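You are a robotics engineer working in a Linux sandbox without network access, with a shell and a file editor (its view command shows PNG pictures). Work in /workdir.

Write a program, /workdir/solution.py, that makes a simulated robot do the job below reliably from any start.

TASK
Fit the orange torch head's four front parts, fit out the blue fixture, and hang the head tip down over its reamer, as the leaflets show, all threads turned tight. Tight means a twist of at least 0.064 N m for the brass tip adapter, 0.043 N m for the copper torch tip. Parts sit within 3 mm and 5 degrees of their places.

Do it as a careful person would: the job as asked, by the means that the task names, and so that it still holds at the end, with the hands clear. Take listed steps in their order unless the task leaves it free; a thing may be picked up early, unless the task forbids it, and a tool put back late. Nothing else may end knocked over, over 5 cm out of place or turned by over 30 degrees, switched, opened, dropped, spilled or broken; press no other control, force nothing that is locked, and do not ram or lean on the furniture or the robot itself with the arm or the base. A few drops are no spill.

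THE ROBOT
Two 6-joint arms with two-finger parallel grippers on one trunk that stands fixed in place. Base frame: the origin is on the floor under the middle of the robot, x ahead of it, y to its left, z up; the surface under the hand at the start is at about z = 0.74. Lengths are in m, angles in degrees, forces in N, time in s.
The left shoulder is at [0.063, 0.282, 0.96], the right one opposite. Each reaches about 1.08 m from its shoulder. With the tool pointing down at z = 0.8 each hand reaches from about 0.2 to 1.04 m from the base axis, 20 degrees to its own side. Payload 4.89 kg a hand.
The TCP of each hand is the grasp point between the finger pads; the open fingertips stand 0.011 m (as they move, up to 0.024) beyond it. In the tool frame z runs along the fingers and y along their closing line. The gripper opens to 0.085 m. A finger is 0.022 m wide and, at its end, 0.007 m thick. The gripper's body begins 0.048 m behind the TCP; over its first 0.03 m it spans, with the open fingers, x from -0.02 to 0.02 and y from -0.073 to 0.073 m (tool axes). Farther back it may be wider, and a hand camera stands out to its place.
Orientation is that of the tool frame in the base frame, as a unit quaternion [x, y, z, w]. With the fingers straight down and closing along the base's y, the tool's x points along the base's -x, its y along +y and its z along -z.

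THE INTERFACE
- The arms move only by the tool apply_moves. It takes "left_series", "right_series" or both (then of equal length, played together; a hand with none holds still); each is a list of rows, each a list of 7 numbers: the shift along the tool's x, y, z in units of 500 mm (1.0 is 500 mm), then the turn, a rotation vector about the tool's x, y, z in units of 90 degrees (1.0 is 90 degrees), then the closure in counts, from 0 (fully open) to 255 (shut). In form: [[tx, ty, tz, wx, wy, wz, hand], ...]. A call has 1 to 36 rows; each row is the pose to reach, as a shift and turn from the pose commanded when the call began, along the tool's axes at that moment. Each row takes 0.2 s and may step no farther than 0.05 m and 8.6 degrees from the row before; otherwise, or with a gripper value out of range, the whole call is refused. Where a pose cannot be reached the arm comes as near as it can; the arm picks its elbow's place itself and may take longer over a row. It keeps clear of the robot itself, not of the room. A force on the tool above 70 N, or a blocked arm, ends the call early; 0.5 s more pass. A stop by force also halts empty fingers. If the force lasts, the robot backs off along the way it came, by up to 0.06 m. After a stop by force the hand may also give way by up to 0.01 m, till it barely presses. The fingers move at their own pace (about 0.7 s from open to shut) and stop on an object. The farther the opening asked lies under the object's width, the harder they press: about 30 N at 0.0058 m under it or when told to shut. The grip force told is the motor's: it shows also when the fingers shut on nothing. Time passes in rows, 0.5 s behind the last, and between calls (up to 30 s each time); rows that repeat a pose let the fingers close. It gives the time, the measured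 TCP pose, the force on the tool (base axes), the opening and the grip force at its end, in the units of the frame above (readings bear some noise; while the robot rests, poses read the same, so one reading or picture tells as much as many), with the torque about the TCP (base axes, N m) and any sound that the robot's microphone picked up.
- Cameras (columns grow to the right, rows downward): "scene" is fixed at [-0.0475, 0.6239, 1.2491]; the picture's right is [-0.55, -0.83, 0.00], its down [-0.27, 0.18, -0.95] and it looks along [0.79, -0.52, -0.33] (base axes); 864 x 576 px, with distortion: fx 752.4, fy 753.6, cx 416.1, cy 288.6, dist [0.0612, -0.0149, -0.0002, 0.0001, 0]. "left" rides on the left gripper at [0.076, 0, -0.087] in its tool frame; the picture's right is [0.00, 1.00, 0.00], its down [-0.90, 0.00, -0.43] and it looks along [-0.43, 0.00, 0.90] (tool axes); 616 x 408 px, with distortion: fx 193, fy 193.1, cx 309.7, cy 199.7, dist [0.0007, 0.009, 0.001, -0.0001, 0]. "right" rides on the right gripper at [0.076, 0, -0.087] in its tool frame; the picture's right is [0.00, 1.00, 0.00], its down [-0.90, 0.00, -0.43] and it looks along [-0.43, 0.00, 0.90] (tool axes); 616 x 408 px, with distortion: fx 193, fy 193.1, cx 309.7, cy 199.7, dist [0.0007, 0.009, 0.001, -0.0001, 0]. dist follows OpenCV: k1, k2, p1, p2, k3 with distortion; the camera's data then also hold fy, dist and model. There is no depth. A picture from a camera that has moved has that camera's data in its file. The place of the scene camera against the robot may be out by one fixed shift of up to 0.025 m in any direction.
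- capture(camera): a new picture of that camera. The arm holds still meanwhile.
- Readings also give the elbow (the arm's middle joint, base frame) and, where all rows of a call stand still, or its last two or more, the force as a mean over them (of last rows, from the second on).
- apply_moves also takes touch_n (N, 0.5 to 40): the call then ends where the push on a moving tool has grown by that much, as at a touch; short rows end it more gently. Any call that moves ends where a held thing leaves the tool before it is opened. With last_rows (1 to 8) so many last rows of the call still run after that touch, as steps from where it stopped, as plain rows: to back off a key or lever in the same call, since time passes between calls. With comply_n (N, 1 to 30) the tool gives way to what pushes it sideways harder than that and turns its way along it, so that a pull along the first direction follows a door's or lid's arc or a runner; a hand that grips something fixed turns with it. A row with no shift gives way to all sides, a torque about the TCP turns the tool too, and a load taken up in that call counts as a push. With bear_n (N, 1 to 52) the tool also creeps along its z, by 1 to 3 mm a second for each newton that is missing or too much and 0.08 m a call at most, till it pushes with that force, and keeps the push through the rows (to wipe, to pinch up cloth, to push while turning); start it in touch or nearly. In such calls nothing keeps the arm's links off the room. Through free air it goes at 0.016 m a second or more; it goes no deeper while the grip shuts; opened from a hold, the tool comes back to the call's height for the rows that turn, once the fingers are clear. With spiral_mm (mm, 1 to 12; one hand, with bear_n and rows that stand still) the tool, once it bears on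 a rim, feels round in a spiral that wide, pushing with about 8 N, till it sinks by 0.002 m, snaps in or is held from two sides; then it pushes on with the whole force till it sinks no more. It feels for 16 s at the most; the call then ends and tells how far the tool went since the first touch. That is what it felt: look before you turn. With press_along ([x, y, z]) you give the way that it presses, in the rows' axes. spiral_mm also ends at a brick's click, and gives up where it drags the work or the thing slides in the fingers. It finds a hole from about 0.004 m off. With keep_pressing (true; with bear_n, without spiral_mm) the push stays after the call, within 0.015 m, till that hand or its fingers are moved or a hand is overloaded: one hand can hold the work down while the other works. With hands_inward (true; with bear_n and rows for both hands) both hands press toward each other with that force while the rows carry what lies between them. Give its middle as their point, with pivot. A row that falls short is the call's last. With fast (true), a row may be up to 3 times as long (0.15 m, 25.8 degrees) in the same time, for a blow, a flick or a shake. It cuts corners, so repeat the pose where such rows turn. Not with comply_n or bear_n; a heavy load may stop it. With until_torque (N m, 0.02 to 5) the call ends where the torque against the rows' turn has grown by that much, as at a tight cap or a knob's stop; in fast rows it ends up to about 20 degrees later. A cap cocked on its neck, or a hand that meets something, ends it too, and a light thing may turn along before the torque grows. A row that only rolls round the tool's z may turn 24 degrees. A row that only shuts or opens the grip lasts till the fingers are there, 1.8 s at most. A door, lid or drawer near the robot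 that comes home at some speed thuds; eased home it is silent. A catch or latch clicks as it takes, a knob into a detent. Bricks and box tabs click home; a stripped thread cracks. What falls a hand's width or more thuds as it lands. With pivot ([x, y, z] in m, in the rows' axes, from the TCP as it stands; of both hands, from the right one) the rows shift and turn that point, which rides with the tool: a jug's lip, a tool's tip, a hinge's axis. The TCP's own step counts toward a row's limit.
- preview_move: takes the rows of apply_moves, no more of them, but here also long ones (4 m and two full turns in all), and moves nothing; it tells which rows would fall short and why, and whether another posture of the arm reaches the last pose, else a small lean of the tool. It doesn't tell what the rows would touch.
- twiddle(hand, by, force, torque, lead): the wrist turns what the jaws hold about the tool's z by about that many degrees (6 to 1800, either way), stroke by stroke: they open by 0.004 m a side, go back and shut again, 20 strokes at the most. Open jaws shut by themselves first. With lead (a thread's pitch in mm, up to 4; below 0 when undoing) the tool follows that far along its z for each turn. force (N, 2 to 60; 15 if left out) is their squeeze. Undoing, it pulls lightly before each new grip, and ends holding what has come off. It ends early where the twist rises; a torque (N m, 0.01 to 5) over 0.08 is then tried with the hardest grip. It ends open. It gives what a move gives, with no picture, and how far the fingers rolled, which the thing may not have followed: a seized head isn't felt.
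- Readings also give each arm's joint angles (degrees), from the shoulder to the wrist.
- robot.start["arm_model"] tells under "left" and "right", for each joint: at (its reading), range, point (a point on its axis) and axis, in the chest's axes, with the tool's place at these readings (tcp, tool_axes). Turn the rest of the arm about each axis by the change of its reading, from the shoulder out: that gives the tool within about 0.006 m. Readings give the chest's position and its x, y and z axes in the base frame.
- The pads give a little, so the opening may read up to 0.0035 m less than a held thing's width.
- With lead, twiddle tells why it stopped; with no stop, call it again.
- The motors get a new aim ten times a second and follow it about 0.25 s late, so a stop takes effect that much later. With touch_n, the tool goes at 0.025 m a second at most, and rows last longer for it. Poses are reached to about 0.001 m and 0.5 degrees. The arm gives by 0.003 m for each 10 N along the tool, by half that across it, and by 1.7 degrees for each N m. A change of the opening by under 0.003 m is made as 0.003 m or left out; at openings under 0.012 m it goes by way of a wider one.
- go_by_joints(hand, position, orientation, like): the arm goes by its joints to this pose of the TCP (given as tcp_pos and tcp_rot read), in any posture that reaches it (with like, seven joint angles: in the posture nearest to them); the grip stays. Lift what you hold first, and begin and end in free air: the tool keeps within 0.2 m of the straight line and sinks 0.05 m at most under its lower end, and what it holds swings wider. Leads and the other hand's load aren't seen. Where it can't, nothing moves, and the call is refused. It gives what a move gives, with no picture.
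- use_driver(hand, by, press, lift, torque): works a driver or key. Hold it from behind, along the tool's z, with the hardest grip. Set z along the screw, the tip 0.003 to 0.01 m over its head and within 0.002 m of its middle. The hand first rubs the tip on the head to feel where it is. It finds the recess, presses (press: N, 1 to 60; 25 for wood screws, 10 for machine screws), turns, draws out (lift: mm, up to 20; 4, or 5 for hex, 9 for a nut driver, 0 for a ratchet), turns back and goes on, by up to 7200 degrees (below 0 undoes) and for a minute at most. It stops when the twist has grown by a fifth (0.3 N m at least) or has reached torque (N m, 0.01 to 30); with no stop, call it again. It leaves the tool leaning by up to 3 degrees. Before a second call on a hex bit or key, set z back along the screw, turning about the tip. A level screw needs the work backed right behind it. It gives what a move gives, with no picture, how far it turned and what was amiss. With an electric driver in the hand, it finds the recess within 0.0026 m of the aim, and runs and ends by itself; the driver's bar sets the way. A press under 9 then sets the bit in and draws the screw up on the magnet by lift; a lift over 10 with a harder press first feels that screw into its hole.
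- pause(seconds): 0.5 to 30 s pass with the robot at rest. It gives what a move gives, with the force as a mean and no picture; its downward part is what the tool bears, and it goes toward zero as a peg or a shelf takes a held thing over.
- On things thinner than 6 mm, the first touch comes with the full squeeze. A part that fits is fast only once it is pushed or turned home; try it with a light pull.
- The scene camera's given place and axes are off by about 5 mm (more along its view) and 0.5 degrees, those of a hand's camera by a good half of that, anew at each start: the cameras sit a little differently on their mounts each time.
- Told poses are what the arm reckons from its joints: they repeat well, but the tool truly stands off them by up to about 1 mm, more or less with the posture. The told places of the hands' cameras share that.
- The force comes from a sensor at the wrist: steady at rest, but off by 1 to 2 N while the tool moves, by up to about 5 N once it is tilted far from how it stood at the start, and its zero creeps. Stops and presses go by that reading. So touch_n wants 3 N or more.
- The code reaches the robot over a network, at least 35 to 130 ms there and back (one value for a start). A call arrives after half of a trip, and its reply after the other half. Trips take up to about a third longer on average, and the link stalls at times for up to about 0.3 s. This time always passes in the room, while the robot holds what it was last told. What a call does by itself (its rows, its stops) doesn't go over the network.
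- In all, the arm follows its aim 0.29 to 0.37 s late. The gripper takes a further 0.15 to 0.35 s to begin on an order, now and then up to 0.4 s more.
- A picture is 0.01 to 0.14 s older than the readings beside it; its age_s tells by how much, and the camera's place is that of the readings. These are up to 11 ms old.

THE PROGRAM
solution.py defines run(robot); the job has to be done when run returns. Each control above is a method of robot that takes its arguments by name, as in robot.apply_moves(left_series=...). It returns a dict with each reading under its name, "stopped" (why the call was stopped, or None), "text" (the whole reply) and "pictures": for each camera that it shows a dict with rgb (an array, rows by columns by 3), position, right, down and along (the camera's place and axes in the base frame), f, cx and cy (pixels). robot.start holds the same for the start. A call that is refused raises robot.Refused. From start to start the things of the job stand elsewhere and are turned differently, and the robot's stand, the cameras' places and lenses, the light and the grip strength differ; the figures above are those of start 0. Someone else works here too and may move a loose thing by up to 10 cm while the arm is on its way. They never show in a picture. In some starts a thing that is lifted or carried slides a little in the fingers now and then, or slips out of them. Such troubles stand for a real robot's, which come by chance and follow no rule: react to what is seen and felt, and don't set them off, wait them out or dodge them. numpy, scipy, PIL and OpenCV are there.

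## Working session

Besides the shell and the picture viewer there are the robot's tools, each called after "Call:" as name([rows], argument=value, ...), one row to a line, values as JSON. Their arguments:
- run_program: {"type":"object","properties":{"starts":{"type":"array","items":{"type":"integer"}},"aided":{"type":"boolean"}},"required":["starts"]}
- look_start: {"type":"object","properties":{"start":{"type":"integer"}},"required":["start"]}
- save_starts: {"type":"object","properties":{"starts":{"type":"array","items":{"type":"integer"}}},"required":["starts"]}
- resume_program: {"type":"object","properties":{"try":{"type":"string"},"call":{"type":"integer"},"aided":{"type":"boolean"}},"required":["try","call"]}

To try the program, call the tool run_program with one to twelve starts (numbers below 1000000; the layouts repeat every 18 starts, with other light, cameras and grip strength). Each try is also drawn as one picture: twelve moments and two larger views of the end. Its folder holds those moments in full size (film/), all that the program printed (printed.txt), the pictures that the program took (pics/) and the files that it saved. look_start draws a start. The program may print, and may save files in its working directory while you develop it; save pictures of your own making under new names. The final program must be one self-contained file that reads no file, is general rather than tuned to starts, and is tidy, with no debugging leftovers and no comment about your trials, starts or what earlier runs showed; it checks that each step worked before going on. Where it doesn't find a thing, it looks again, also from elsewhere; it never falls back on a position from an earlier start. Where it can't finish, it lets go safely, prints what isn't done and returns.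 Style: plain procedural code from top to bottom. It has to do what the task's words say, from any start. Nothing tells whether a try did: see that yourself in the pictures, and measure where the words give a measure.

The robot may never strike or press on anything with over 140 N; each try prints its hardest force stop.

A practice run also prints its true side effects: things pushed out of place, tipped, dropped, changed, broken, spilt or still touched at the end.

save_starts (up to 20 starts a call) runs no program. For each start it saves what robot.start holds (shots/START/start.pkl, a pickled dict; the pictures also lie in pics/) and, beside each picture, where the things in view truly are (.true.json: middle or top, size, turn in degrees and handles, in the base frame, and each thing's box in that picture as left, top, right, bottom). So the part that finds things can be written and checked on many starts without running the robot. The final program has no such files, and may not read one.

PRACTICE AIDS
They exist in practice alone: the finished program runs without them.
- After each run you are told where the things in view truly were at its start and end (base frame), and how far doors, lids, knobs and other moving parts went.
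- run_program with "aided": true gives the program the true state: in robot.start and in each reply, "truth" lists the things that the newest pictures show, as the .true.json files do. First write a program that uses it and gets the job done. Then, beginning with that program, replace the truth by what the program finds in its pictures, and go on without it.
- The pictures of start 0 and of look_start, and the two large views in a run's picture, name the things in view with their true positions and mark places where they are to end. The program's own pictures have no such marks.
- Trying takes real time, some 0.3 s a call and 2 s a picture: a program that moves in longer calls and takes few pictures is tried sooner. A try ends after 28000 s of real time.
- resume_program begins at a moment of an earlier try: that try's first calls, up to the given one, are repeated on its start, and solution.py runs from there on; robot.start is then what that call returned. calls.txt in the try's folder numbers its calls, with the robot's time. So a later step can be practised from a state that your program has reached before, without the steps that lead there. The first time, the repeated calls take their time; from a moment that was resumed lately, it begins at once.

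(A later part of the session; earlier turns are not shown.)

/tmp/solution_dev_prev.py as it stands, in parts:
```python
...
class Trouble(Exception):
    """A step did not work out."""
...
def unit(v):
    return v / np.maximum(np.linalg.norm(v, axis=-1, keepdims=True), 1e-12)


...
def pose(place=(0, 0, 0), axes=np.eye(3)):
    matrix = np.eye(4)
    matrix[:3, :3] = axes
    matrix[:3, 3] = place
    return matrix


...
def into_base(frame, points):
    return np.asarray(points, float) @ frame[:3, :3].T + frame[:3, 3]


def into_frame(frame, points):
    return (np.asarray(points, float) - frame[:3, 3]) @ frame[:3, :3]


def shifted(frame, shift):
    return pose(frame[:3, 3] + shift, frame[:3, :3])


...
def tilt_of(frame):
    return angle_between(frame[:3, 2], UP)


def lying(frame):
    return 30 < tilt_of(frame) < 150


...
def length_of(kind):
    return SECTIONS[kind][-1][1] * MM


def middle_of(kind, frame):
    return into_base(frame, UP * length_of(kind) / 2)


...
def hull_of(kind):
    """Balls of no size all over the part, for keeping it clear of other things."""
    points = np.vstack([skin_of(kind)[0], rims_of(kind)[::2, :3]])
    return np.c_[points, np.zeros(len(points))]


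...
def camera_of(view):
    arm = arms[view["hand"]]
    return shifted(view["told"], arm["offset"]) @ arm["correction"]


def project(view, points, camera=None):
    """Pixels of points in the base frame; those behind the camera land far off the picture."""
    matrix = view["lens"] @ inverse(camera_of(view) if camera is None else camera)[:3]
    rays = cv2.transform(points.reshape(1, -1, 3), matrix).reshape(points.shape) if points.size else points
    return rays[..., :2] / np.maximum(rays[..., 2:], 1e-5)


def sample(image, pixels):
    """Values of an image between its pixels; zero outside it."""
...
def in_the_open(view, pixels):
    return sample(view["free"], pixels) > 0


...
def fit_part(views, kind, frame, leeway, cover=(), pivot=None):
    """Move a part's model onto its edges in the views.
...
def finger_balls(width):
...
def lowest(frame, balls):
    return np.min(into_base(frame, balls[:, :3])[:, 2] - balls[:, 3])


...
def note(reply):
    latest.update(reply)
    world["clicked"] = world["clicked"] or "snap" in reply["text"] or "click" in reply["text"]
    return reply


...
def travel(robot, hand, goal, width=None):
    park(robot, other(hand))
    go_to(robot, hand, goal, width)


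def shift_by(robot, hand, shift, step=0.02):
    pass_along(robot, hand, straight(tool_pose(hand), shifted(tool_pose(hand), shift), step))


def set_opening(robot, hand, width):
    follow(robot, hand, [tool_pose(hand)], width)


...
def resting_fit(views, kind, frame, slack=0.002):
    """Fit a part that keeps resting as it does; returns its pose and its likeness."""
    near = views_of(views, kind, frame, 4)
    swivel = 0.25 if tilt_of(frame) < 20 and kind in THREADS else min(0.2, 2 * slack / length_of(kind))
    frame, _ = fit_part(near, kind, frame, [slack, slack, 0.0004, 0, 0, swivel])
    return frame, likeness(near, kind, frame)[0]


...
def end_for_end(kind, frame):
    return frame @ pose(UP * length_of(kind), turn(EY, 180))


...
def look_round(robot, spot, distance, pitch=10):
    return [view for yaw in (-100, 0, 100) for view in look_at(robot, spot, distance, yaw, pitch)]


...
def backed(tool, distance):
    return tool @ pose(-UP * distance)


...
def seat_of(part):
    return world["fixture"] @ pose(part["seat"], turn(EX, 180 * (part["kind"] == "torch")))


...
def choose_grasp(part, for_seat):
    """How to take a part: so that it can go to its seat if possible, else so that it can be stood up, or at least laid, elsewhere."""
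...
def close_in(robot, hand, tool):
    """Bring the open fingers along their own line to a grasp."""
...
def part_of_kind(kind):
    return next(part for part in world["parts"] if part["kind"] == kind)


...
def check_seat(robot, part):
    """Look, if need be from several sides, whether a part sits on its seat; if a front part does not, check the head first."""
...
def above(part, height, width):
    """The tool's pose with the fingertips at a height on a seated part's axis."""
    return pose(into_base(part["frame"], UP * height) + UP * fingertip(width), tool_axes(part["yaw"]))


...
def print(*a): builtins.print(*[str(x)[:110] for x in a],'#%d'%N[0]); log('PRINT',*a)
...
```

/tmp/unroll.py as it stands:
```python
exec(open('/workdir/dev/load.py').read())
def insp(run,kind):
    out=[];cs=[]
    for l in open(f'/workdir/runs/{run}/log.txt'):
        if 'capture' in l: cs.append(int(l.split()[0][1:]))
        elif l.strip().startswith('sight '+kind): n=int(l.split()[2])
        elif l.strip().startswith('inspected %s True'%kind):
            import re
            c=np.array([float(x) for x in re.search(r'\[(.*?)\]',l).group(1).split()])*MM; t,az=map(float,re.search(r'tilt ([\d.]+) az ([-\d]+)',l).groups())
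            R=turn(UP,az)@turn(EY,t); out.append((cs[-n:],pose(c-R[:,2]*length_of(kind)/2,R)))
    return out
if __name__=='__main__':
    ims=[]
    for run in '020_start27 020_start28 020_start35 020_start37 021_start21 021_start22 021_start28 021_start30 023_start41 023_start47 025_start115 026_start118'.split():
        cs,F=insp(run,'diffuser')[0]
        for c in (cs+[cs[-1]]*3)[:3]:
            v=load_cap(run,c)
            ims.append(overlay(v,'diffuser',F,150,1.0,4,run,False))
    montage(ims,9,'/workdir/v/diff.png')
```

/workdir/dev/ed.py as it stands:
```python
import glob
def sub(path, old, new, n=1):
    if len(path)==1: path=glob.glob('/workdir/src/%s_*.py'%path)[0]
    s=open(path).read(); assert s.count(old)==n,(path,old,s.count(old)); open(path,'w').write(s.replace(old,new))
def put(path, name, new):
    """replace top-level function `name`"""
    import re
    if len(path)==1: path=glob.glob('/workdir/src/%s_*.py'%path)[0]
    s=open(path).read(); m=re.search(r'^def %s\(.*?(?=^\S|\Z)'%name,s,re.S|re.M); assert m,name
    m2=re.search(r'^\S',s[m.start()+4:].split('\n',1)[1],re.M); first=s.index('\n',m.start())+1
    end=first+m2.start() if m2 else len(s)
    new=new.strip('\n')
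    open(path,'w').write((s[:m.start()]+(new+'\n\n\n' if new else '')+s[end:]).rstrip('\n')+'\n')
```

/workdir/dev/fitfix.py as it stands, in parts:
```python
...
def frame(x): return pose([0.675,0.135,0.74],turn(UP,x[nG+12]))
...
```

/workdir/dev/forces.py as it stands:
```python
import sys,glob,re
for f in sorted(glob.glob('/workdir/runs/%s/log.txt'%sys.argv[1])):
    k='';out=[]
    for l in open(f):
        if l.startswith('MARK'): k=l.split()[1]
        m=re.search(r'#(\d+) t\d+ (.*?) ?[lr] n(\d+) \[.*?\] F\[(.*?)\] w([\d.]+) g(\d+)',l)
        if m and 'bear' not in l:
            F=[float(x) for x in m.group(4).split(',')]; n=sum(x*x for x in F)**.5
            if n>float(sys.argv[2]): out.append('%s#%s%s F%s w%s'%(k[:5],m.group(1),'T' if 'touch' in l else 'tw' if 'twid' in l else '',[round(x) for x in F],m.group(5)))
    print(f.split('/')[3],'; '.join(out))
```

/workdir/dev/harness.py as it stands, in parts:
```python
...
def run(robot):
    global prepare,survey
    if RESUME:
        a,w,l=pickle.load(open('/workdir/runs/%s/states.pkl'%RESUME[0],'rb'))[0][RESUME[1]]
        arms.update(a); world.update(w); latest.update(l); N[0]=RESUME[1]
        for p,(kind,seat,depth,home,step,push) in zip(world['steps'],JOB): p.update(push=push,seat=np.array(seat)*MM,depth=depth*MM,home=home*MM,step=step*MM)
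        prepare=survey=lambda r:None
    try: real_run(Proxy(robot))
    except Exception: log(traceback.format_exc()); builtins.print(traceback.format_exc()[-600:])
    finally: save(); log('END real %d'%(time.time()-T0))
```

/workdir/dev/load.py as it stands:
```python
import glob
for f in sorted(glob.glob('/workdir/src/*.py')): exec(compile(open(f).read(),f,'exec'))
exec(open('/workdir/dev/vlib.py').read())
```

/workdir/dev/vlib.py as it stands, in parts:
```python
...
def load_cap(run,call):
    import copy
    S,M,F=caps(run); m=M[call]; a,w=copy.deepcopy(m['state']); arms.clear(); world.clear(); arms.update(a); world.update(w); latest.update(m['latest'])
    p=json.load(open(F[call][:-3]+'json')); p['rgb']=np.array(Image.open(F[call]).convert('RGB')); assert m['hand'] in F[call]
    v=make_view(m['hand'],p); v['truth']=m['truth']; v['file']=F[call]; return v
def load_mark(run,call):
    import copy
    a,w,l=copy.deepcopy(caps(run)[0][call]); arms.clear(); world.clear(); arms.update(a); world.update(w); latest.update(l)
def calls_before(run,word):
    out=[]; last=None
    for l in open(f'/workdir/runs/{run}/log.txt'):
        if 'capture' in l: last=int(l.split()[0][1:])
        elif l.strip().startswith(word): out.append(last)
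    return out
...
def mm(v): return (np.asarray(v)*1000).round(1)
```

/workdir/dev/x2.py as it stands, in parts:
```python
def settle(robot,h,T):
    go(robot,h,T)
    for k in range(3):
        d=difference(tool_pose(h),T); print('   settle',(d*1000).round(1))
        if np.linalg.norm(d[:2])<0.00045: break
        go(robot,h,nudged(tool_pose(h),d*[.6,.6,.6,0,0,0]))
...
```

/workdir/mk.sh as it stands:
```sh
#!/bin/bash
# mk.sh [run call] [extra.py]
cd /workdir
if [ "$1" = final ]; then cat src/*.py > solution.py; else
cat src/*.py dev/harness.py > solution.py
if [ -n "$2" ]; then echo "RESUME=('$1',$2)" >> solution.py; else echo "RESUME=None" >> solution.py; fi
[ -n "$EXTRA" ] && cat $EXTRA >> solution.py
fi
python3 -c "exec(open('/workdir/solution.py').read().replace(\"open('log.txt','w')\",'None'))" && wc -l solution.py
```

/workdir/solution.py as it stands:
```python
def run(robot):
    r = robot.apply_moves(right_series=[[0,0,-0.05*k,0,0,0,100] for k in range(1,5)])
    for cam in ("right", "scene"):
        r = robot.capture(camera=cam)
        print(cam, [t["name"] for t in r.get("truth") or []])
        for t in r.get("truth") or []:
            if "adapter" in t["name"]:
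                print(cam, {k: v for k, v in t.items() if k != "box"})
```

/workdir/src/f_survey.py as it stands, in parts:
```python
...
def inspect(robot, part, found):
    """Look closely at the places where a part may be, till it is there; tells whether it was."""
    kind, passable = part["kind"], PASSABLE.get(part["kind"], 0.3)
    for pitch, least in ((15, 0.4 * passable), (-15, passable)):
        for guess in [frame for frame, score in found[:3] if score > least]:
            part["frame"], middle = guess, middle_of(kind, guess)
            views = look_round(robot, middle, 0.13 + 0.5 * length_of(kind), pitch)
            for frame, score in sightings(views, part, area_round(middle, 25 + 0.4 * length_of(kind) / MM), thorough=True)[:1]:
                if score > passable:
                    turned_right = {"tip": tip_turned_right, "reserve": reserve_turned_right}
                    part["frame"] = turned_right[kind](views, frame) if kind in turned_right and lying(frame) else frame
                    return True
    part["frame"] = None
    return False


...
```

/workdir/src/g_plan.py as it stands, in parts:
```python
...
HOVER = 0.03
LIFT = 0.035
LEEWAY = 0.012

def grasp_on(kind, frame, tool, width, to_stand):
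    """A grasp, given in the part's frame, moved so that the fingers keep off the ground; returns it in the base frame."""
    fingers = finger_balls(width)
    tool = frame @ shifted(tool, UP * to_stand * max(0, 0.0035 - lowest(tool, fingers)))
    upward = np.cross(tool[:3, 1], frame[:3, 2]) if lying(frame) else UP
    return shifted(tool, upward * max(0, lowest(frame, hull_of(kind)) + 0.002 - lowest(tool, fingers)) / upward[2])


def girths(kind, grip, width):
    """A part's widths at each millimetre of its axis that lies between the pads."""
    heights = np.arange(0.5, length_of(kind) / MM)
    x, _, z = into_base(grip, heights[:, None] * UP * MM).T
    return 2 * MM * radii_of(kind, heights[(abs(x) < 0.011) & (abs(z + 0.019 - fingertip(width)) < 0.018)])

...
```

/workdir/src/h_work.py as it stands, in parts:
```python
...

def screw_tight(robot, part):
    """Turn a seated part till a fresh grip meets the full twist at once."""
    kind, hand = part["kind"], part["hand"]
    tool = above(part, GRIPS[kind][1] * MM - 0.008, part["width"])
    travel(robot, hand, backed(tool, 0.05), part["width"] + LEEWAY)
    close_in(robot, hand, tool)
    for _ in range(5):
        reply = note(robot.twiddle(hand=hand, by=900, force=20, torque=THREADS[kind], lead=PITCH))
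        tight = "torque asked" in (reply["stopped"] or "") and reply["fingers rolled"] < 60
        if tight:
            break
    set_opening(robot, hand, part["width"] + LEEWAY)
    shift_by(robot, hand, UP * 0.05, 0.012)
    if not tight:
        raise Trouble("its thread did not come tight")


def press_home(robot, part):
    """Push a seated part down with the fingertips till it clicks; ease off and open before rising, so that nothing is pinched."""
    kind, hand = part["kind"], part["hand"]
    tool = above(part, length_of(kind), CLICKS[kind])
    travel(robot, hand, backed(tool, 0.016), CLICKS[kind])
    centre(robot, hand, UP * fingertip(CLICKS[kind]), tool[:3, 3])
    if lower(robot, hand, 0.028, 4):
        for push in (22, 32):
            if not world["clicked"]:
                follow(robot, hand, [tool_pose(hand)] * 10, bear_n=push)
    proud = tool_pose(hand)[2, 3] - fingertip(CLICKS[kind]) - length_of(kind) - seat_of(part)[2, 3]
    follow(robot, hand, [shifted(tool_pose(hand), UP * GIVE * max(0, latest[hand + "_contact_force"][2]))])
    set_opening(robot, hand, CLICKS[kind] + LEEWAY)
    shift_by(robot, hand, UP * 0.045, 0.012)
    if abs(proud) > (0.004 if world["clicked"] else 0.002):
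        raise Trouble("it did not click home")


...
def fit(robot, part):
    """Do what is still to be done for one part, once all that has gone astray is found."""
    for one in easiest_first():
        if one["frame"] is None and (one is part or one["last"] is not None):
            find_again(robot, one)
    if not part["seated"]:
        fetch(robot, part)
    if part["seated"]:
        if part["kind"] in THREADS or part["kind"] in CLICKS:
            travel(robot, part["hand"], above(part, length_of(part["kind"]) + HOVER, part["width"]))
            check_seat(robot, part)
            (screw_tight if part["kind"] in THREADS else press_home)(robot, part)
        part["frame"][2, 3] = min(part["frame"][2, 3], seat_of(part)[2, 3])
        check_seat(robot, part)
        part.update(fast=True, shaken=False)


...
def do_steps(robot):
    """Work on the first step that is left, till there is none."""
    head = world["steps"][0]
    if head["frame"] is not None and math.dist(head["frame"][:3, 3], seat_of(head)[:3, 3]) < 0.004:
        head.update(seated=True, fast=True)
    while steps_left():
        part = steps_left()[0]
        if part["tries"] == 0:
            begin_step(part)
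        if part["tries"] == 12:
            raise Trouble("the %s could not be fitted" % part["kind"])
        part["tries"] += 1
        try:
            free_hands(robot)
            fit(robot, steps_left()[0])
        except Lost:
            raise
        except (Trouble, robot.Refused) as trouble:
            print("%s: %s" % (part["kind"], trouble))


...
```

View /workdir/v/diff.png

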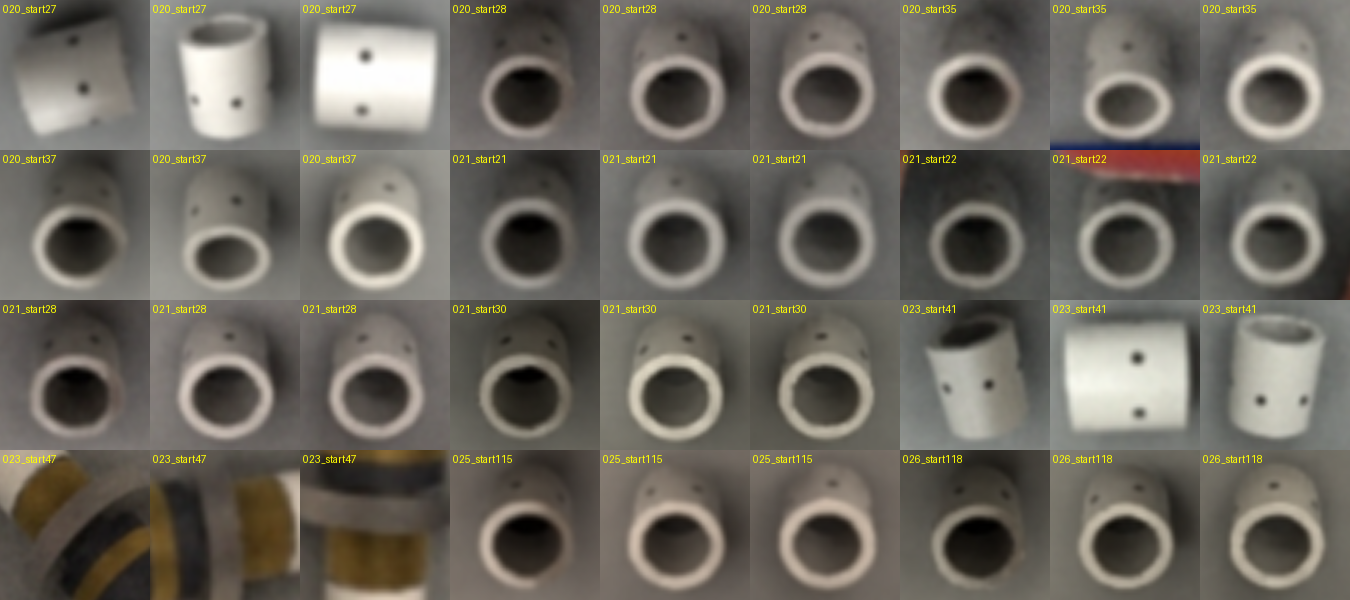

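```bash
cd /workdir; cat > /tmp/e1.py <<'EOF'
exec(open('/workdir/dev/ed.py').read())
put('e','reserve_turned_right','''
def unrolled(view, frame, radius, heights):
    """The brightness of the side that a round part shows, a row for each height, and which of that is in sight."""
    x, y, _ = into_frame(frame, camera_of(view)[:3, 3])
    angles = np.arctan2(y, x) + np.linspace(-0.9, 0.9, 25)
    points = (radius * np.c_[np.cos(angles), np.sin(angles), 0 * angles] + heights[:, None, None] * UP) * MM
    pixels = project(view, into_base(frame, points))
    return np.log(sample(view["smooth"], pixels).mean(2) + 20), in_the_open(view, pixels)


def reserve_turned_right(views, frame):
    """A lying reserve nozzle's pose, set so that its two dark grooves are near its foot."""
    heights, rated = np.arange(5, 27, 0.25), []
    for way in (frame, end_for_end("reserve", frame)):
        dips = 0
        for view in views:
            light, seen = unrolled(view, way, 13.4, heights)
            dips += np.clip(np.minimum(light[:-12], light[12:]) - light[6:-6], 0, 0.1) * seen[6:-6]
        pairs = np.minimum(dips[:-12], dips[12:]).sum(1)
        rated.append((pairs.max(), way @ pose(UP * (heights[12 + pairs.argmax()] - GROOVES) * MM)))
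    return max(rated, key=lambda one: one[0])[1]


def diffuser_turned_right(views, frame):
    """The diffuser's pose, set so that its ring of small dark holes is in its upper half."""
    heights, holes = np.arange(16, 5.9, -0.5), 0
    for view in views:
        light, seen = unrolled(view, frame, 10, heights)
        holes += np.sum(np.maximum(np.minimum(light[:, :-6], light[:, 6:]) - light[:, 3:-3], 0) * seen[:, 3:-3], 1)
    return frame if heights[np.argmax(holes)] > 11 else end_for_end("diffuser", frame)
''')
EOF
python3 /tmp/e1.py; cat > /tmp/t1.py <<'EOF'
__name__='x'
exec(open('/tmp/unroll.py').read())
def prof(views,frame):
    heights, holes = np.arange(16, 5.9, -0.5), 0
    for view in views:
        light, seen = unrolled(view, frame, 10, heights)
        holes += np.sum(np.maximum(np.minimum(light[:, :-6], light[:, 6:]) - light[:, 3:-3], 0) * seen[:, 3:-3], 1)
    return '%.1f up %.2f down %.2f'%(heights[holes.argmax()],holes[heights>12].max(),holes[heights<10].max())
for run in '020_start27 020_start28 020_start35 020_start37 021_start21 021_start22 021_start28 021_start30 023_start41 025_start115 026_start118'.split():
    cs,F=insp(run,'diffuser')[0]
    print(run,round(tilt_of(F)),prof([load_cap(run,c) for c in cs],F))
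for d in sorted(glob.glob('/workdir/runs/02[356]*/log.txt')):
    run=d.split('/')[-2]; out=[]
    for word in('pregrasp diffuser','seated diffuser'):
      for c in calls_before(run,word):
        v=load_cap(run,c); F=part_of_kind('diffuser')['frame']
        if F is None: continue
        F=resting_fit([v],'diffuser',F)[0] if word[0]=='p' else fit_part([v],'diffuser',F,[.001,.001,.0005,.01,.01,0])[0]
        out.append(word[0]+' '+prof([v],F))
    print(run,' | '.join(out))
EOF
python3 /tmp/t1.py
```

```text
020_start27 90 13.0 up 3.33 down 0.00
020_start28 0 13.0 up 1.79 down 0.21
020_start35 0 13.0 up 0.85 down 0.11
020_start37 0 13.5 up 1.40 down 0.13
021_start21 0 11.5 up 0.99 down 0.58
021_start22 0 13.0 up 0.65 down 0.33
021_start28 0 13.0 up 1.91 down 0.15
021_start30 0 14.0 up 2.81 down 0.13
023_start41 90 9.0 up 0.00 down 4.02
025_start115 0 13.5 up 1.49 down 0.21
026_start118 0 13.5 up 1.96 down 0.04
023_start36 p 13.5 up 0.66 down 0.05 | s 13.5 up 0.78 down 0.00 | s 12.5 up 0.56 down 0.02
023_start39 p 12.0 up 0.21 down 0.00 | s 13.5 up 0.27 down 0.06 | s 13.5 up 0.22 down 0.02
023_start40 p 13.0 up 0.56 down 0.05 | s 14.0 up 0.49 down 0.00 | s 13.5 up 0.37 down 0.00
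023_start41 p 13.5 up 0.22 down 0.02 | p 8.5 up 0.00 down 0.78 | p 9.0 up 0.00 down 0.28 | s 9.5 up 0.09 down 0.33 | s 8.5 up 0.07 down 0.19
023_start42 p 13.5 up 0.56 down 0.00 | s 13.5 up 0.80 down 0.00 | s 12.5 up 0.35 down 0.00
023_start44 p 13.0 up 0.41 down 0.15 | s 13.0 up 0.32 down 0.10 | s 13.5 up 0.18 down 0.11
023_start47 p 11.5 up 0.22 down 0.18 | p 12.5 up 0.36 down 0.19 | p 11.5 up 0.21 down 0.19 | p 10.0 up 0.12 down 0.14 | p 6.0 up 0.04 down 0.10 | p 12.0 up 0.19 down 0.15 | p 10.0 up 0.05 down 0.06 | p 6.0 up 0.00 down 0.22 | p 12.0 up 0.08 down 0.07 | p 11.5 up 0.12 down 0.12 | p 15.0 up 0.08 down 0.07 | s 14.5 up 0.36 down 0.00
023_start55 p 13.0 up 0.18 down 0.00 | s 14.0 up 0.02 down 0.00 | s 14.0 up 0.03 down 0.00
025_start108 p 13.5 up 0.51 down 0.03 | s 13.5 up 0.51 down 0.00 | s 13.5 up 0.34 down 0.00
025_start109 p 13.5 up 0.30 down 0.03 | s 13.0 up 0.30 down 0.00 | s 13.0 up 0.18 down 0.00
025_start110 p 13.0 up 0.26 down 0.08 | s 13.0 up 0.14 down 0.00 | s 14.5 up 0.03 down 0.00
025_start111 p 13.0 up 0.38 down 0.00 | s 13.5 up 0.54 down 0.02 | s 13.0 up 0.43 down 0.02
025_start112 p 13.5 up 0.58 down 0.02 | s 13.0 up 0.61 down 0.00 | s 13.5 up 0.60 down 0.00
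025_start113 p 13.0 up 0.30 down 0.03 | s 12.5 up 0.26 down 0.00 | s 13.0 up 0.19 down 0.00
025_start114 p 13.0 up 0.23 down 0.01 | s 12.5 up 0.18 down 0.00 | s 12.5 up 0.09 down 0.00
025_start115 p 13.0 up 0.13 down 0.00 | p 12.5 up 0.20 down 0.02 | s 13.0 up 0.24 down 0.00 | s 13.5 up 0.12 down 0.00
026_start116 
026_start117 p 13.0 up 0.78 down 0.00 | s 14.0 up 0.65 down 0.00 | s 14.0 up 0.70 down 0.09
026_start118 p 12.5 up 0.47 down 0.01 | p 14.0 up 0.55 down 0.04 | s 13.0 up 0.46 down 0.05 | s 15.0 up 0.32 down 0.05
026_start119 p 16.0 up 0.06 down 0.05 | p 12.0 up 0.19 down 0.06 | s 13.0 up 0.43 down 0.04 | s 13.0 up 0.29 down 0.03
026_start120 p 13.0 up 0.33 down 0.00 | s 14.0 up 0.31 down 0.00 | s 13.5 up 0.24 down 0.00
026_start121 p 13.5 up 0.31 down 0.00 | s 14.0 up 0.28 down 0.00 | s 14.0 up 0.29 down 0.00
026_start122 p 13.5 up 0.33 down 0.00 | s 13.5 up 0.33 down 0.00 | s 12.5 up 0.18 down 0.00
026_start123 p 13.5 up 0.62 down 0.06 | s 14.0 up 0.62 down 0.00 | s 14.0 up 0.53 down 0.04
```

```bash
cd /workdir; cat > /tmp/e2.py <<'EOF'
exec(open('/workdir/dev/ed.py').read())
sub('f','''turned_right = {"tip": tip_turned_right, "reserve": reserve_turned_right}''','''turned_right = {"tip": tip_turned_right, "reserve": reserve_turned_right, "diffuser": diffuser_turned_right}''')
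sub('g','LIFT = 0.035','LIFT = 0.04')
put('h','screw_tight','''
def screw_tight(robot, part):
    """Turn a seated part till a fresh grip meets the full twist at once; tells whether its thread took at all."""
    kind, hand = part["kind"], part["hand"]
    tool = above(part, GRIPS[kind][1] * MM - 0.008, part["width"])
    travel(robot, hand, backed(tool, 0.05), part["width"] + LEEWAY)
    close_in(robot, hand, tool)
    took = tight = False
    for rounds in range(5):
        if not tight and (took or rounds < 2):
            reply = note(robot.twiddle(hand=hand, by=900, force=20, torque=THREADS[kind], lead=PITCH))
            took |= bool(reply["stopped"])
            tight = "torque asked" in (reply["stopped"] or "") and reply["fingers rolled"] < 60
    set_opening(robot, hand, part["width"] + LEEWAY)
    shift_by(robot, hand, UP * 0.05, 0.012)
    if took and not tight:
        raise Trouble("its thread did not come tight")
    return took
''')
sub('h','''    """Push a seated part down with the fingertips till it clicks; ease off and open before rising, so that nothing is pinched."""''',
'''    """Push a seated part down with the fingertips, then ease off and open, so that nothing is pinched; tells whether it clicked."""''')
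sub('h','''    if abs(proud) > (0.004 if world["clicked"] else 0.002):
        raise Trouble("it did not click home")
''','''    if world["clicked"] and abs(proud) > 0.004:
        raise Trouble("it is not right home")
    return world["clicked"]


def make_fast(robot, part):
    """Screw or press a seated part home; one that does not take has to come off again.

    It may be upside down: the diffuser shows that by its holes, while the adapter's two ends look alike.
    """
    kind = part["kind"]
    travel(robot, part["hand"], above(part, length_of(kind) + HOVER, part["width"]))
    check_seat(robot, part)
    if (screw_tight if kind in THREADS else press_home)(robot, part):
        return
    if kind == "adapter":
        part["frame"] = end_for_end(kind, part["frame"])
    if kind == "diffuser":
        part["frame"] = diffuser_turned_right(look_round(robot, middle_of(kind, part["frame"]), 0.14), part["frame"])
    part["seated"] = False
    raise Trouble("it did not take on its seat")
''')
sub('h','''            travel(robot, part["hand"], above(part, length_of(part["kind"]) + HOVER, part["width"]))
            check_seat(robot, part)
            (screw_tight if part["kind"] in THREADS else press_home)(robot, part)
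''','''            make_fast(robot, part)
''')
sub('h','part["tries"] == 12','part["tries"] == 16')
EOF
python3 /tmp/e2.py; cat > /tmp/t2.py <<'EOF'
exec(open('/workdir/dev/load.py').read())
import re
runs=sorted(d.split('/')[-2] for d in glob.glob('/workdir/runs/02[256]*/log.txt'))
k=int(sys.argv[1]) if len(sys.argv)>1 else 0
for run in runs[:18][k::2]:
    marks=[(m.group(1),int(m.group(2))) for m in re.finditer(r'MARK (.*?) (\d+) real',open(f'/workdir/runs/{run}/log.txt').read())]
    out=[]
    for kind in ('adapter','diffuser'):
        cs=[c for n,c in marks if n==kind]
        if not cs: continue
        load_mark(run,cs[-1]); p=part_of_kind(kind); p['frame']=end_for_end(kind,seat_of(p))
        t=time.time(); g=choose_grasp(p,True)
        out.append(kind+(' NONE' if g is None else ' %s %s cost %.1f lean %.0f grip %s'%(g['purpose'],g['hand'],g['cost'],np.degrees(np.arctan2(-g['grip'][0,2],-g['grip'][2,2])),mm(g['grip'][:3,3])))+' %.0fs'%(time.time()-t))
    print(run,' | '.join(out),flush=True)
EOF
(python3 /tmp/t2.py 0 > /tmp/o0 2>&1 &  python3 /tmp/t2.py 1 > /tmp/o1 2>&1; wait); cat /tmp/o0 /tmp/o1
```

```text
Still running in the background as job /tmp/bash_jobs.1000/8d9d2adaf9df (pid 21020).
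```

```bash
cat /tmp/o0 /tmp/o1; cat /tmp/both.sh; nproc; uptime
```

```text
022_start100 adapter lay left cost 23.5 lean 180 grip [ 0.  -0.   9.5] 62s | diffuser lay left cost 17.3 lean -90 grip [-4.   0.  16.3] 44s
022_start102 adapter lay left cost 24.6 lean 180 grip [0.  0.  9.5] 38s | diffuser lay left cost 17.3 lean -90 grip [-4.   0.  16.3] 37s
022_start104 adapter lay left cost 24.4 lean 180 grip [0.  0.  9.5] 55s | diffuser lay left cost 16.9 lean -90 grip [-4.   0.  16.3] 29s
022_start106 adapter lay left cost 24.3 lean 180 grip [0.  0.  9.5] 64s | diffuser lay left cost 17.4 lean -90 grip [-4.   0.  16.3] 39s
025_start108 adapter lay left cost 24.3 lean 180 grip [ 0.  -0.   9.5] 42s | diffuser lay left cost 17.3 lean -90 grip [-4.  -0.  16.3] 36s
025_start110 adapter lay left cost 24.5 lean 180 grip [0.  0.  9.5] 47s | diffuser lay left cost 17.2 lean -90 grip [-4.   0.  16.3] 31s
022_start101 adapter lay left cost 23.8 lean 180 grip [-0.   0.   9.5] 41s | diffuser lay left cost 17.5 lean -90 grip [-4.   0.  16.3] 29s
022_start103 adapter lay left cost 23.6 lean 180 grip [ 0.  -0.   9.5] 42s | diffuser lay left cost 17.5 lean -90 grip [-4.   0.  16.3] 34s
022_start105 adapter lay left cost 23.9 lean 180 grip [0.  0.  9.5] 72s | diffuser lay left cost 17.7 lean -90 grip [-4.   0.  16.3] 51s
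022_start107 adapter lay left cost 24.2 lean 180 grip [0.  0.  9.5] 47s | diffuser lay left cost 18.0 lean -90 grip [-4.   0.  16.3] 53s
025_start109 adapter lay left cost 23.8 lean 180 grip [ 0.  -0.   9.5] 50s | diffuser lay left cost 17.2 lean -90 grip [-4.   0.  16.3] 43s
025_start111 adapter lay left cost 23.8 lean 180 grip [-0.   0.   9.5] 57s | diffuser lay left cost 17.0 lean -90 grip [-4.   0.  16.3] 17s
export OMP_NUM_THREADS=1; s=$1; shift; (python3 $s 0 "$@" > /tmp/o0 2>&1 & python3 $s 1 "$@" > /tmp/o1 2>&1; wait); cat /tmp/o0 /tmp/o1 | sort -b -k3,3 -s
2
 11:04:28 up  9:50,  0 users,  load average: 2.00, 1.77, 1.02
```

```bash
cd /workdir; kill -- -$(cat /tmp/bash_jobs.1000/8d9d2adaf9df/pid); sed -n 1,110p src/a_base.py
```

```text
import functools
import itertools
import math

import cv2
import numpy as np
from scipy import ndimage
from scipy.spatial.transform import Rotation

HANDS = ("left", "right")
MM = 0.001
EX, EY, UP = np.eye(3)
FINGERS_DOWN = np.diag([-1.0, 1.0, -1.0])
WIDEST = 0.085
WRIST_FOLD = 149
GIVE = 0.0005  # how far the arm yields to a push along the fingers, in m per N
TABLE = 0.74

latest = {}
arms = {}
world = {}


class Trouble(Exception):
    """A step did not work out."""


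class Stuck(Trouble):
    """An arm did not get where it was sent."""


class Lost(Trouble):
    """A thing cannot be found, however long it is looked for."""


# ---------------------------------------------------------------- poses

def unit(v):
    return v / np.maximum(np.linalg.norm(v, axis=-1, keepdims=True), 1e-12)


def turn(axis, degrees):
    return Rotation.from_rotvec(np.asarray(axis, float) * np.radians(degrees)).as_matrix()


def pose(place=(0, 0, 0), axes=np.eye(3)):
    matrix = np.eye(4)
    matrix[:3, :3] = axes
    matrix[:3, 3] = place
    return matrix


def inverse(frame):
    return pose(-frame[:3, :3].T @ frame[:3, 3], frame[:3, :3].T)


def into_base(frame, points):
    return np.asarray(points, float) @ frame[:3, :3].T + frame[:3, 3]


def into_frame(frame, points):
    return (np.asarray(points, float) - frame[:3, 3]) @ frame[:3, :3]


def shifted(frame, shift):
    return pose(frame[:3, 3] + shift, frame[:3, :3])


def nudged(frame, change):
    """The frame shifted and turned along its own axes."""
    return frame @ pose(change[:3], Rotation.from_rotvec(change[3:]).as_matrix())


def difference(start, end):
    """Shift and rotation vector from one frame to another, in the first one's axes."""
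    step = inverse(start) @ end
    return np.r_[step[:3, 3], Rotation.from_matrix(step[:3, :3]).as_rotvec()]


def remoteness(start, end):
    """How far a hand has to move from one pose to another, its turn included."""
    return np.linalg.norm(difference(start, end) * [1, 1, 1, 0.1, 0.1, 0.1])


def angle_between(a, b):
    return np.degrees(np.arccos(np.clip(unit(a) @ unit(b), -1, 1)))


def angle_about(axis, a, b):
    """Signed angle in degrees from a to b, both square to the axis."""
    return np.degrees(np.arctan2(np.sum(np.cross(a, b) * axis, -1), np.sum(a * b, -1)))


def tilt_of(frame):
    return angle_between(frame[:3, 2], UP)


def lying(frame):
    return 30 < tilt_of(frame) < 150


def spun(frame, degrees):
    return frame @ pose(axes=turn(UP, degrees))


def wrapped(degrees, period=360.0):
    return (degrees + period / 2) % period - period / 2


def tool_axes(yaw, pitch=0.0):
```

```bash
cd /workdir; cat > /tmp/e3.py <<'EOF'
exec(open('/workdir/dev/ed.py').read())
put('g','grasp_on','''
def grasp_on(kind, frame, tool, width, to_stand):
    """The base-frame pose of a grasp given in the part's frame, moved so that the fingers keep off the ground, now and at the end."""
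    fingers = finger_balls(width)
    if to_stand:
        tool = shifted(tool, UP * max(0, 0.0035 - lowest(tool, fingers)))
    elif not lying(frame):
        far_side = unit(np.round(tool[:3, 2] * [1, 1, 0], 6))
        tool = shifted(tool, -far_side * max(0, np.max(into_base(tool, fingers[:, :3]) @ far_side) + 0.004 - width / 2))
    tool = frame @ tool
    upward = np.cross(tool[:3, 1], frame[:3, 2]) if lying(frame) else UP
    return shifted(tool, upward * max(0, lowest(frame, hull_of(kind)) + 0.002 - lowest(tool, fingers)) / upward[2])
''')
EOF
python3 /tmp/e3.py; sed -i 's/runs\[:18\]/runs[:18:3]/' /tmp/t2.py; timeout 550 bash /tmp/both.sh /tmp/t2.py
```

```text
022_start100 adapter lay left cost 13.1 lean -90 grip [-7.   0.  20.5] 11s | diffuser lay left cost 17.3 lean -90 grip [-4.   0.  16.3] 40s
022_start106 adapter lay left cost 13.1 lean -90 grip [-7.   0.  20.5] 10s | diffuser lay left cost 17.4 lean -90 grip [-4.   0.  16.3] 34s
025_start112 adapter lay left cost 13.5 lean -90 grip [-7.  -0.  20.5] 9s | diffuser lay left cost 17.7 lean -90 grip [-4.   0.  16.3] 52s
022_start103 adapter lay left cost 13.3 lean -90 grip [-7.   0.  20.5] 8s | diffuser lay left cost 17.5 lean -90 grip [-4.   0.  16.3] 36s
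025_start109 adapter lay left cost 13.2 lean -90 grip [-7.   0.  20.5] 8s | diffuser lay left cost 17.2 lean -90 grip [-4.   0.  16.3] 37s
025_start115 adapter lay left cost 13.1 lean -90 grip [-7.   0.  20.5] 9s | diffuser lay left cost 17.2 lean -90 grip [-4.   0.  16.3] 45s
```

```bash
cd /workdir; cat /tmp/stop.py; EXTRA=/tmp/stop.py ./mk.sh 026_start116 110
```

```text
_fit=fit
def fit(robot,part):
    if part['kind']=='tip': raise Lost('stop here')
    _fit(robot,part)
2133 solution.py
```

Call:
resume_program(try="026_start116", call=110)

```text
start 116: the program ran to its end; ended at 694 s after 107 calls; force stops 0; side effects: none; picture: runs/029_start116/film.png
truly, at the start (base frame, m): reamer middle [0.48, 0.325, 0.763], turned -90.0 degrees; head rest middle [0.449, -0.222, 0.8], turned -116.0 degrees; yellow spatter cup middle [0.363, -0.316, 0.757], turned -88.0 degrees; silver reserve nozzle middle [0.331, -0.2, 0.776], turned 47.0 degrees; silver reserve nozzle middle [0.533, -0.434, 0.776], turned -116.0 degrees; silver reserve nozzle middle [0.522, -0.275, 0.776], turned -115.0 degrees; orange torch head middle [0.444, 0.266, 0.837], turned 84.0 degrees; brass spray cup middle [0.582, -0.237, 0.753], turned -88.0 degrees; brass tip adapter middle [0.518, 0.122, 0.756], turned 63.0 degrees; white gas diffuser middle [0.364, 0.507, 0.751], turned 142.0 degrees; copper torch tip middle [0.48, 0.375, 0.766], turned -90.0 degrees; copper torch nozzle middle [0.54, 0.266, 0.776], turned 119.0 degrees; fixture leaflet middle [0.736, -0.228, 0.873], turned -92.0 degrees; torch head leaflet middle [0.718, 0.346, 0.873], turned -98.0 degrees
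truly, at the end (base frame, m): reamer middle [0.48, 0.325, 0.763], turned -90.0 degrees; head rest middle [0.449, -0.222, 0.8], turned -116.0 degrees; small oil flask middle [0.221, -0.083, 0.786], turned 167.0 degrees; yellow spatter cup middle [0.363, -0.316, 0.757], turned -88.0 degrees; silver reserve nozzle middle [0.331, -0.2, 0.776], turned 47.0 degrees; silver reserve nozzle middle [0.533, -0.434, 0.776], turned -116.0 degrees; silver reserve nozzle middle [0.522, -0.275, 0.776], turned -115.0 degrees; orange torch head middle [0.425, 0.185, 0.853], turned 88.0 degrees; brass spray cup middle [0.582, -0.237, 0.753], turned -88.0 degrees; brass tip adapter middle [0.425, 0.185, 0.958], turned -33.0 degrees; white gas diffuser middle [0.425, 0.185, 0.953], turned 7.0 degrees; copper torch tip middle [0.48, 0.375, 0.766], turned -90.0 degrees; copper torch nozzle middle [0.54, 0.266, 0.776], turned 119.0 degrees
adapter: it did not take on its seat #134
Stopped: stop here #216
Not known to be in place: tip, nozzle, reamer, rest, spray cup, flask, spatter cup, reserve, reserve, reserve, #217
```

```bash
cd /workdir; grep -v -E '^   #[0-9]+ (capture|t[0-9]+  [lr] )' runs/029_start116/log.txt | cut -c1-220 | sed -n 1,75p; python3 dev/forces.py '029*' 7.5
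```

```text
MARK adapter 110 real 0
  grasp adapter seat left cost 0.6 room 0.02 [-0.  -0.  34.5] lean 0.0 side 0.0
  pregrasp adapter like 0.71 moved [0.3 0.2 0. ] [579.2 -71.8 756. ] tilt 0.0 az -168
   #115 t258 {'touch_n': 6} l n8 [0.5794, -0.0721, 0.7747] F[-0.3, 0.1, -0.1] w32.0 g0 
  inhand adapter [-0.1  0.5 34.6] lean 0.0 side -0.0 -> [-0.2  0.8 34.5] lean -0.0 side -0.0 shares 0.90 0.91 [425.6 184.8 994.3] tilt 0.0 az 148
  seat adapter [-0.3 -0.   0. ] share 0.67
   #122 t272 {'touch_n': 6} l n23 [0.4252, 0.1845, 0.977] F[-0.5, 0.4, 0.4] w11.9 g39 stopped in row 20 (left hand): TOUCH
  peck adapter [ 0.4 -0.6  0.5]
   #123 t299 twiddle{'by': 300, 'force': 20, 'torque': 0.11, 'lead': 1.0} l n0 [0.4243, 0.1855, 0.9776] F[-0.2, -0.2, -0.5] w19.1 g0 fingers rolled: 300.0 | strokes: 3
  seated adapter share 0.86 [-0.9  0.   1.2] [424.9 184.6 959.2] tilt 0.3 az 121
   #130 t309 {'touch_n': 6} l n8 [0.425, 0.1844, 0.9781] F[-0.2, -0.1, -0.5] w24.1 g0 
   #131 t369 twiddle{'by': 900, 'force': 20, 'torque': 0.11, 'lead': 1.0} l n0 [0.4253, 0.1851, 0.9783] F[-0.5, -0.1, -0.5] w19.1 g0 fingers rolled: 900.0 | strokes: 6
   #132 t429 twiddle{'by': 900, 'force': 20, 'torque': 0.11, 'lead': 1.0} l n0 [0.4244, 0.1844, 0.9802] F[-0.1, -0.3, -1.1] w19.1 g0 fingers rolled: 900.0 | strokes: 6
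PRINT adapter: it did not take on its seat
MARK adapter 134 real 175
  grasp adapter lay left cost 13.3 room 0.02 [ 7.   0.  20.5] lean 90.0 side -0.0
  pregrasp adapter like 0.39 moved [ 2.3 -2.7 -0.2] [427.2 181.9 959. ] tilt 179.7 az -59
   #138 t445 {'touch_n': 6} l n7 [0.4378, 0.1644, 0.968] F[-0.1, -2.6, -2.1] w32.0 g0 
  inhand adapter [ 7.2  0.2 20.2] lean 90.3 side -0.0 -> [ 5.7  0.4 23.7] lean 90.5 side -0.0 shares 0.69 0.90 [594.5  65.  772. ] tilt 90.2 az 120
   #145 t461 {'touch_n': 5} l n7 [0.6012, 0.0546, 0.7753] F[-0.4, 0.0, -0.7] w11.9 g39 
   #146 t463 {'touch_n': 3} l n16 [0.6012, 0.0549, 0.7707] F[0.0, -0.4, -0.4] w11.9 g39 stopped in row 10 (left hand): TOUCH
MARK adapter 148 real 215
  grasp adapter stand right cost 9.4 room 0.02 [-10.3   0.   31.2] lean -60.0 side 0.0
  pregrasp adapter like 0.54 moved [2.9 0.5 0.1] [598.5  64.3 746.1] tilt 90.0 az 120
   #153 t484 {'touch_n': 6} r n8 [0.5941, 0.0731, 0.7678] F[-0.2, -0.9, -0.7] w31.7 g0 
  inhand adapter [-11.3  -0.1  30.9] lean -60.3 side -0.0 -> [-14.1  -0.6  32.4] lean -60.3 side -0.0 shares 0.68 0.78 [579.4 -71.5 783. ] tilt 0.3 az 125
   #159 t496 {'touch_n': 5} r n8 [0.5832, -0.0914, 0.7737] F[-1.2, 1.7, 0.8] w13.5 g39 
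   #160 t499 {'touch_n': 3} r n16 [0.5837, -0.0921, 0.7657] F[-1.0, 1.9, 0.9] w13.5 g39 stopped in row 13 (right hand): TOUCH
MARK adapter 162 real 250
  grasp adapter seat left cost 0.6 room 0.02 [ 0.  -0.  34.5] lean -0.0 side 0.0
  pregrasp adapter like 0.70 moved [ 0.6  1.1 -0. ] [580.4 -71.1 756. ] tilt 0.0 az 176
   #167 t517 {'touch_n': 8} l n1 [0.5806, -0.0702, 0.804] F[-0.1, -0.2, -0.8] w32.0 g0 
   #168 t518 {'touch_n': 8} l n1 [0.5804, -0.0717, 0.8042] F[-0.2, 0.2, -0.8] w32.0 g0 
   #169 t519 {'touch_n': 8} l n1 [0.5803, -0.0716, 0.8041] F[-0.3, 0.2, -0.7] w32.0 g0 
   #170 t521 {'touch_n': 6} l n8 [0.5807, -0.0704, 0.7739] F[-0.2, 0.1, -0.4] w32.0 g0 
  inhand adapter [-1.   0.5 34.1] lean 0.1 side -0.0 -> [-0.9  0.6 34.6] lean 0.1 side -0.0 shares 0.82 0.82 [425.9 183.  995.8] tilt 0.5 az -20
  seat adapter [-0.3  0.2  0. ] share 0.49
   #177 t539 {'touch_n': 6} l n24 [0.4265, 0.1843, 0.9795] F[-1.2, 0.3, -0.3] w11.9 g39 stopped in row 18 (left hand): TOUCH
  peck adapter [-0.1  0.   2.9]
   #178 t558 twiddle{'by': 300, 'force': 20, 'torque': 0.11, 'lead': 1.0} l n0 [0.4268, 0.1847, 0.9791] F[-0.3, 0.5, -0.7] w19.1 g0 fingers rolled: 300.0 | strokes: 3
  seated adapter share 0.85 [-0.5  0.   2.6] [425.2 184.6 960.6] tilt 0.4 az 165
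   #185 t570 {'touch_n': 6} l n8 [0.4256, 0.1846, 0.9799] F[-0.2, 0.4, -0.5] w24.1 g0 
   #186 t620 twiddle{'by': 900, 'force': 20, 'torque': 0.11, 'lead': 1.0} l n0 [0.4253, 0.1852, 0.9783] F[-0.1, 0.0, -0.8] w19.1 g0 fingers rolled: 777.0 | strokes: 6 | stopped: the twist at the wrist rose to the torque 
   #187 t632 twiddle{'by': 900, 'force': 20, 'torque': 0.11, 'lead': 1.0} l n0 [0.425, 0.1851, 0.9783] F[0.3, 0.2, -1.0] w19.1 g0 fingers rolled: 0.0 | strokes: 2 | stopped: the twist at the wrist rose to the torque aske
  seated adapter share 0.76 [ 0.  -0.7  0.1] [425.8 183.9 958.1] tilt 0.4 az 160
MARK diffuser 190 real 373
  grasp diffuser seat left cost 1.4 room 0.02 [ 0.   0.  29.3] lean 0.0 side 0.0
  pregrasp diffuser like 0.69 moved [-0.8  0.5 -0. ] [364.9 507.1 750.9] tilt 0.0 az -76
   #194 t644 {'touch_n': 8} l n1 [0.3648, 0.5074, 0.7992] F[-0.2, 0.1, -0.4] w39.9 g0 
   #195 t647 {'touch_n': 6} l n8 [0.3653, 0.5065, 0.7692] F[-0.2, 0.2, -0.2] w39.9 g0 
  inhand diffuser [-0.7  0.2 29.1] lean -0.4 side -0.0 -> [-0.8  0.4 28.6] lean -0.4 side -0.0 shares 0.88 0.88 [ 424.8  183.6 1013.8] tilt 0.2 az -33
  seat diffuser [-0.4 -0.6  0. ] share 0.81
   #202 t659 {'touch_n': 8} l n1 [0.4256, 0.1847, 1.0081] F[0.0, 0.6, -0.7] w19.5 g39 
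   #203 t660 {'touch_n': 8} l n1 [0.4245, 0.1846, 1.0082] F[0.1, 0.4, -0.7] w19.5 g38 
   #204 t666 {'touch_n': 8} l n27 [0.4245, 0.1846, 0.9868] F[-0.1, 0.1, -0.4] w19.5 g39 
   #205 t671 {'touch_n': 8} l n27 [0.425, 0.1846, 0.9724] F[-0.2, 0.3, 0.8] w19.5 g39 stopped in row 24 (left hand): TOUCH
  peck diffuser [0.1 0.1 1.8]
  seated diffuser share 0.74 [-0.1 -0.1  1.8] [425.7 184.5 954.8] tilt 0.3 az -178
   #211 t683 {'touch_n': 4} l n35 [0.4257, 0.1841, 0.9893] F[0.0, 0.1, 0.6] w15.5 g0 stopped in row 25 (left hand): TOUCH
   #212 t686 {'bear_n': 22} l n10 [0.4261, 0.1838, 0.9878] F[-3.3, 1.9, 21.9] w15.8 g3 heard: snap
  seated diffuser share 0.77 [-0.5 -0.3  0. ] [425.3 184.2 953. ] tilt 0.3 az -178
PRINT Stopped: stop here
PRINT Not known to be in place: tip, nozzle, reamer, rest, spray cup, flask, spatter cup, reserve, reserve, reserve, torch
END real 427
029_start116 
```

View /workdir/runs/029_start116/film.png

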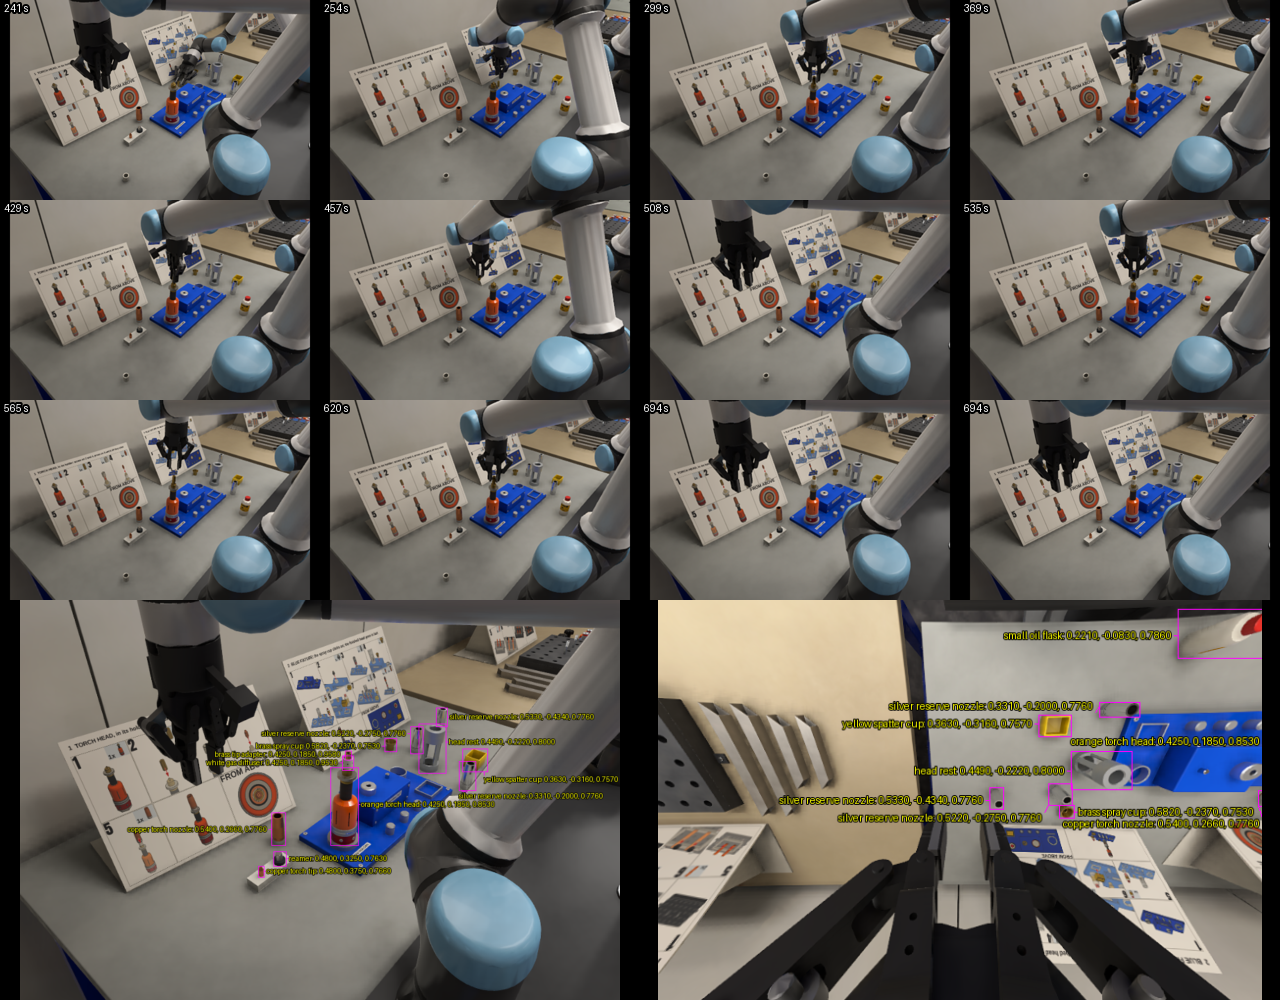

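```bash
cd /workdir; cat > /tmp/e4.py <<'EOF'
exec(open('/workdir/dev/ed.py').read())
sub('h','''    if (screw_tight if kind in THREADS else press_home)(robot, part):
        return
''','''    took = (screw_tight if kind in THREADS else press_home)(robot, part)
    settle(part)
    if took:
        return
''')
sub('h','''        part["frame"][2, 3] = min(part["frame"][2, 3], seat_of(part)[2, 3])
''','''        settle(part)
''')
sub('h','''def make_fast(robot, part):''','''def settle(part):
    part["frame"][2, 3] = min(part["frame"][2, 3], seat_of(part)[2, 3])


def make_fast(robot, part):''')
sub('/workdir/dev/harness.py','''        prepare=survey=lambda r:None''','''        for p in world['steps']: p.setdefault('searches',0); p.setdefault('hand','left')
        prepare=survey=lambda r:None''')
EOF
python3 /tmp/e4.py; grep MARK runs/023_start41/log.txt | head -12; EXTRA=/tmp/stop.py ./mk.sh 023_start41 214
```

```text
MARK head 53 real 209
MARK head 64 real 227
MARK head 91 real 292
MARK adapter 122 real 369
MARK adapter 133 real 384
MARK diffuser 172 real 506
MARK diffuser 186 real 521
MARK diffuser 214 real 572
MARK tip 240 real 618
MARK tip 253 real 645
MARK nozzle 282 real 756
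MARK reamer 308 real 816
2140 solution.py
```

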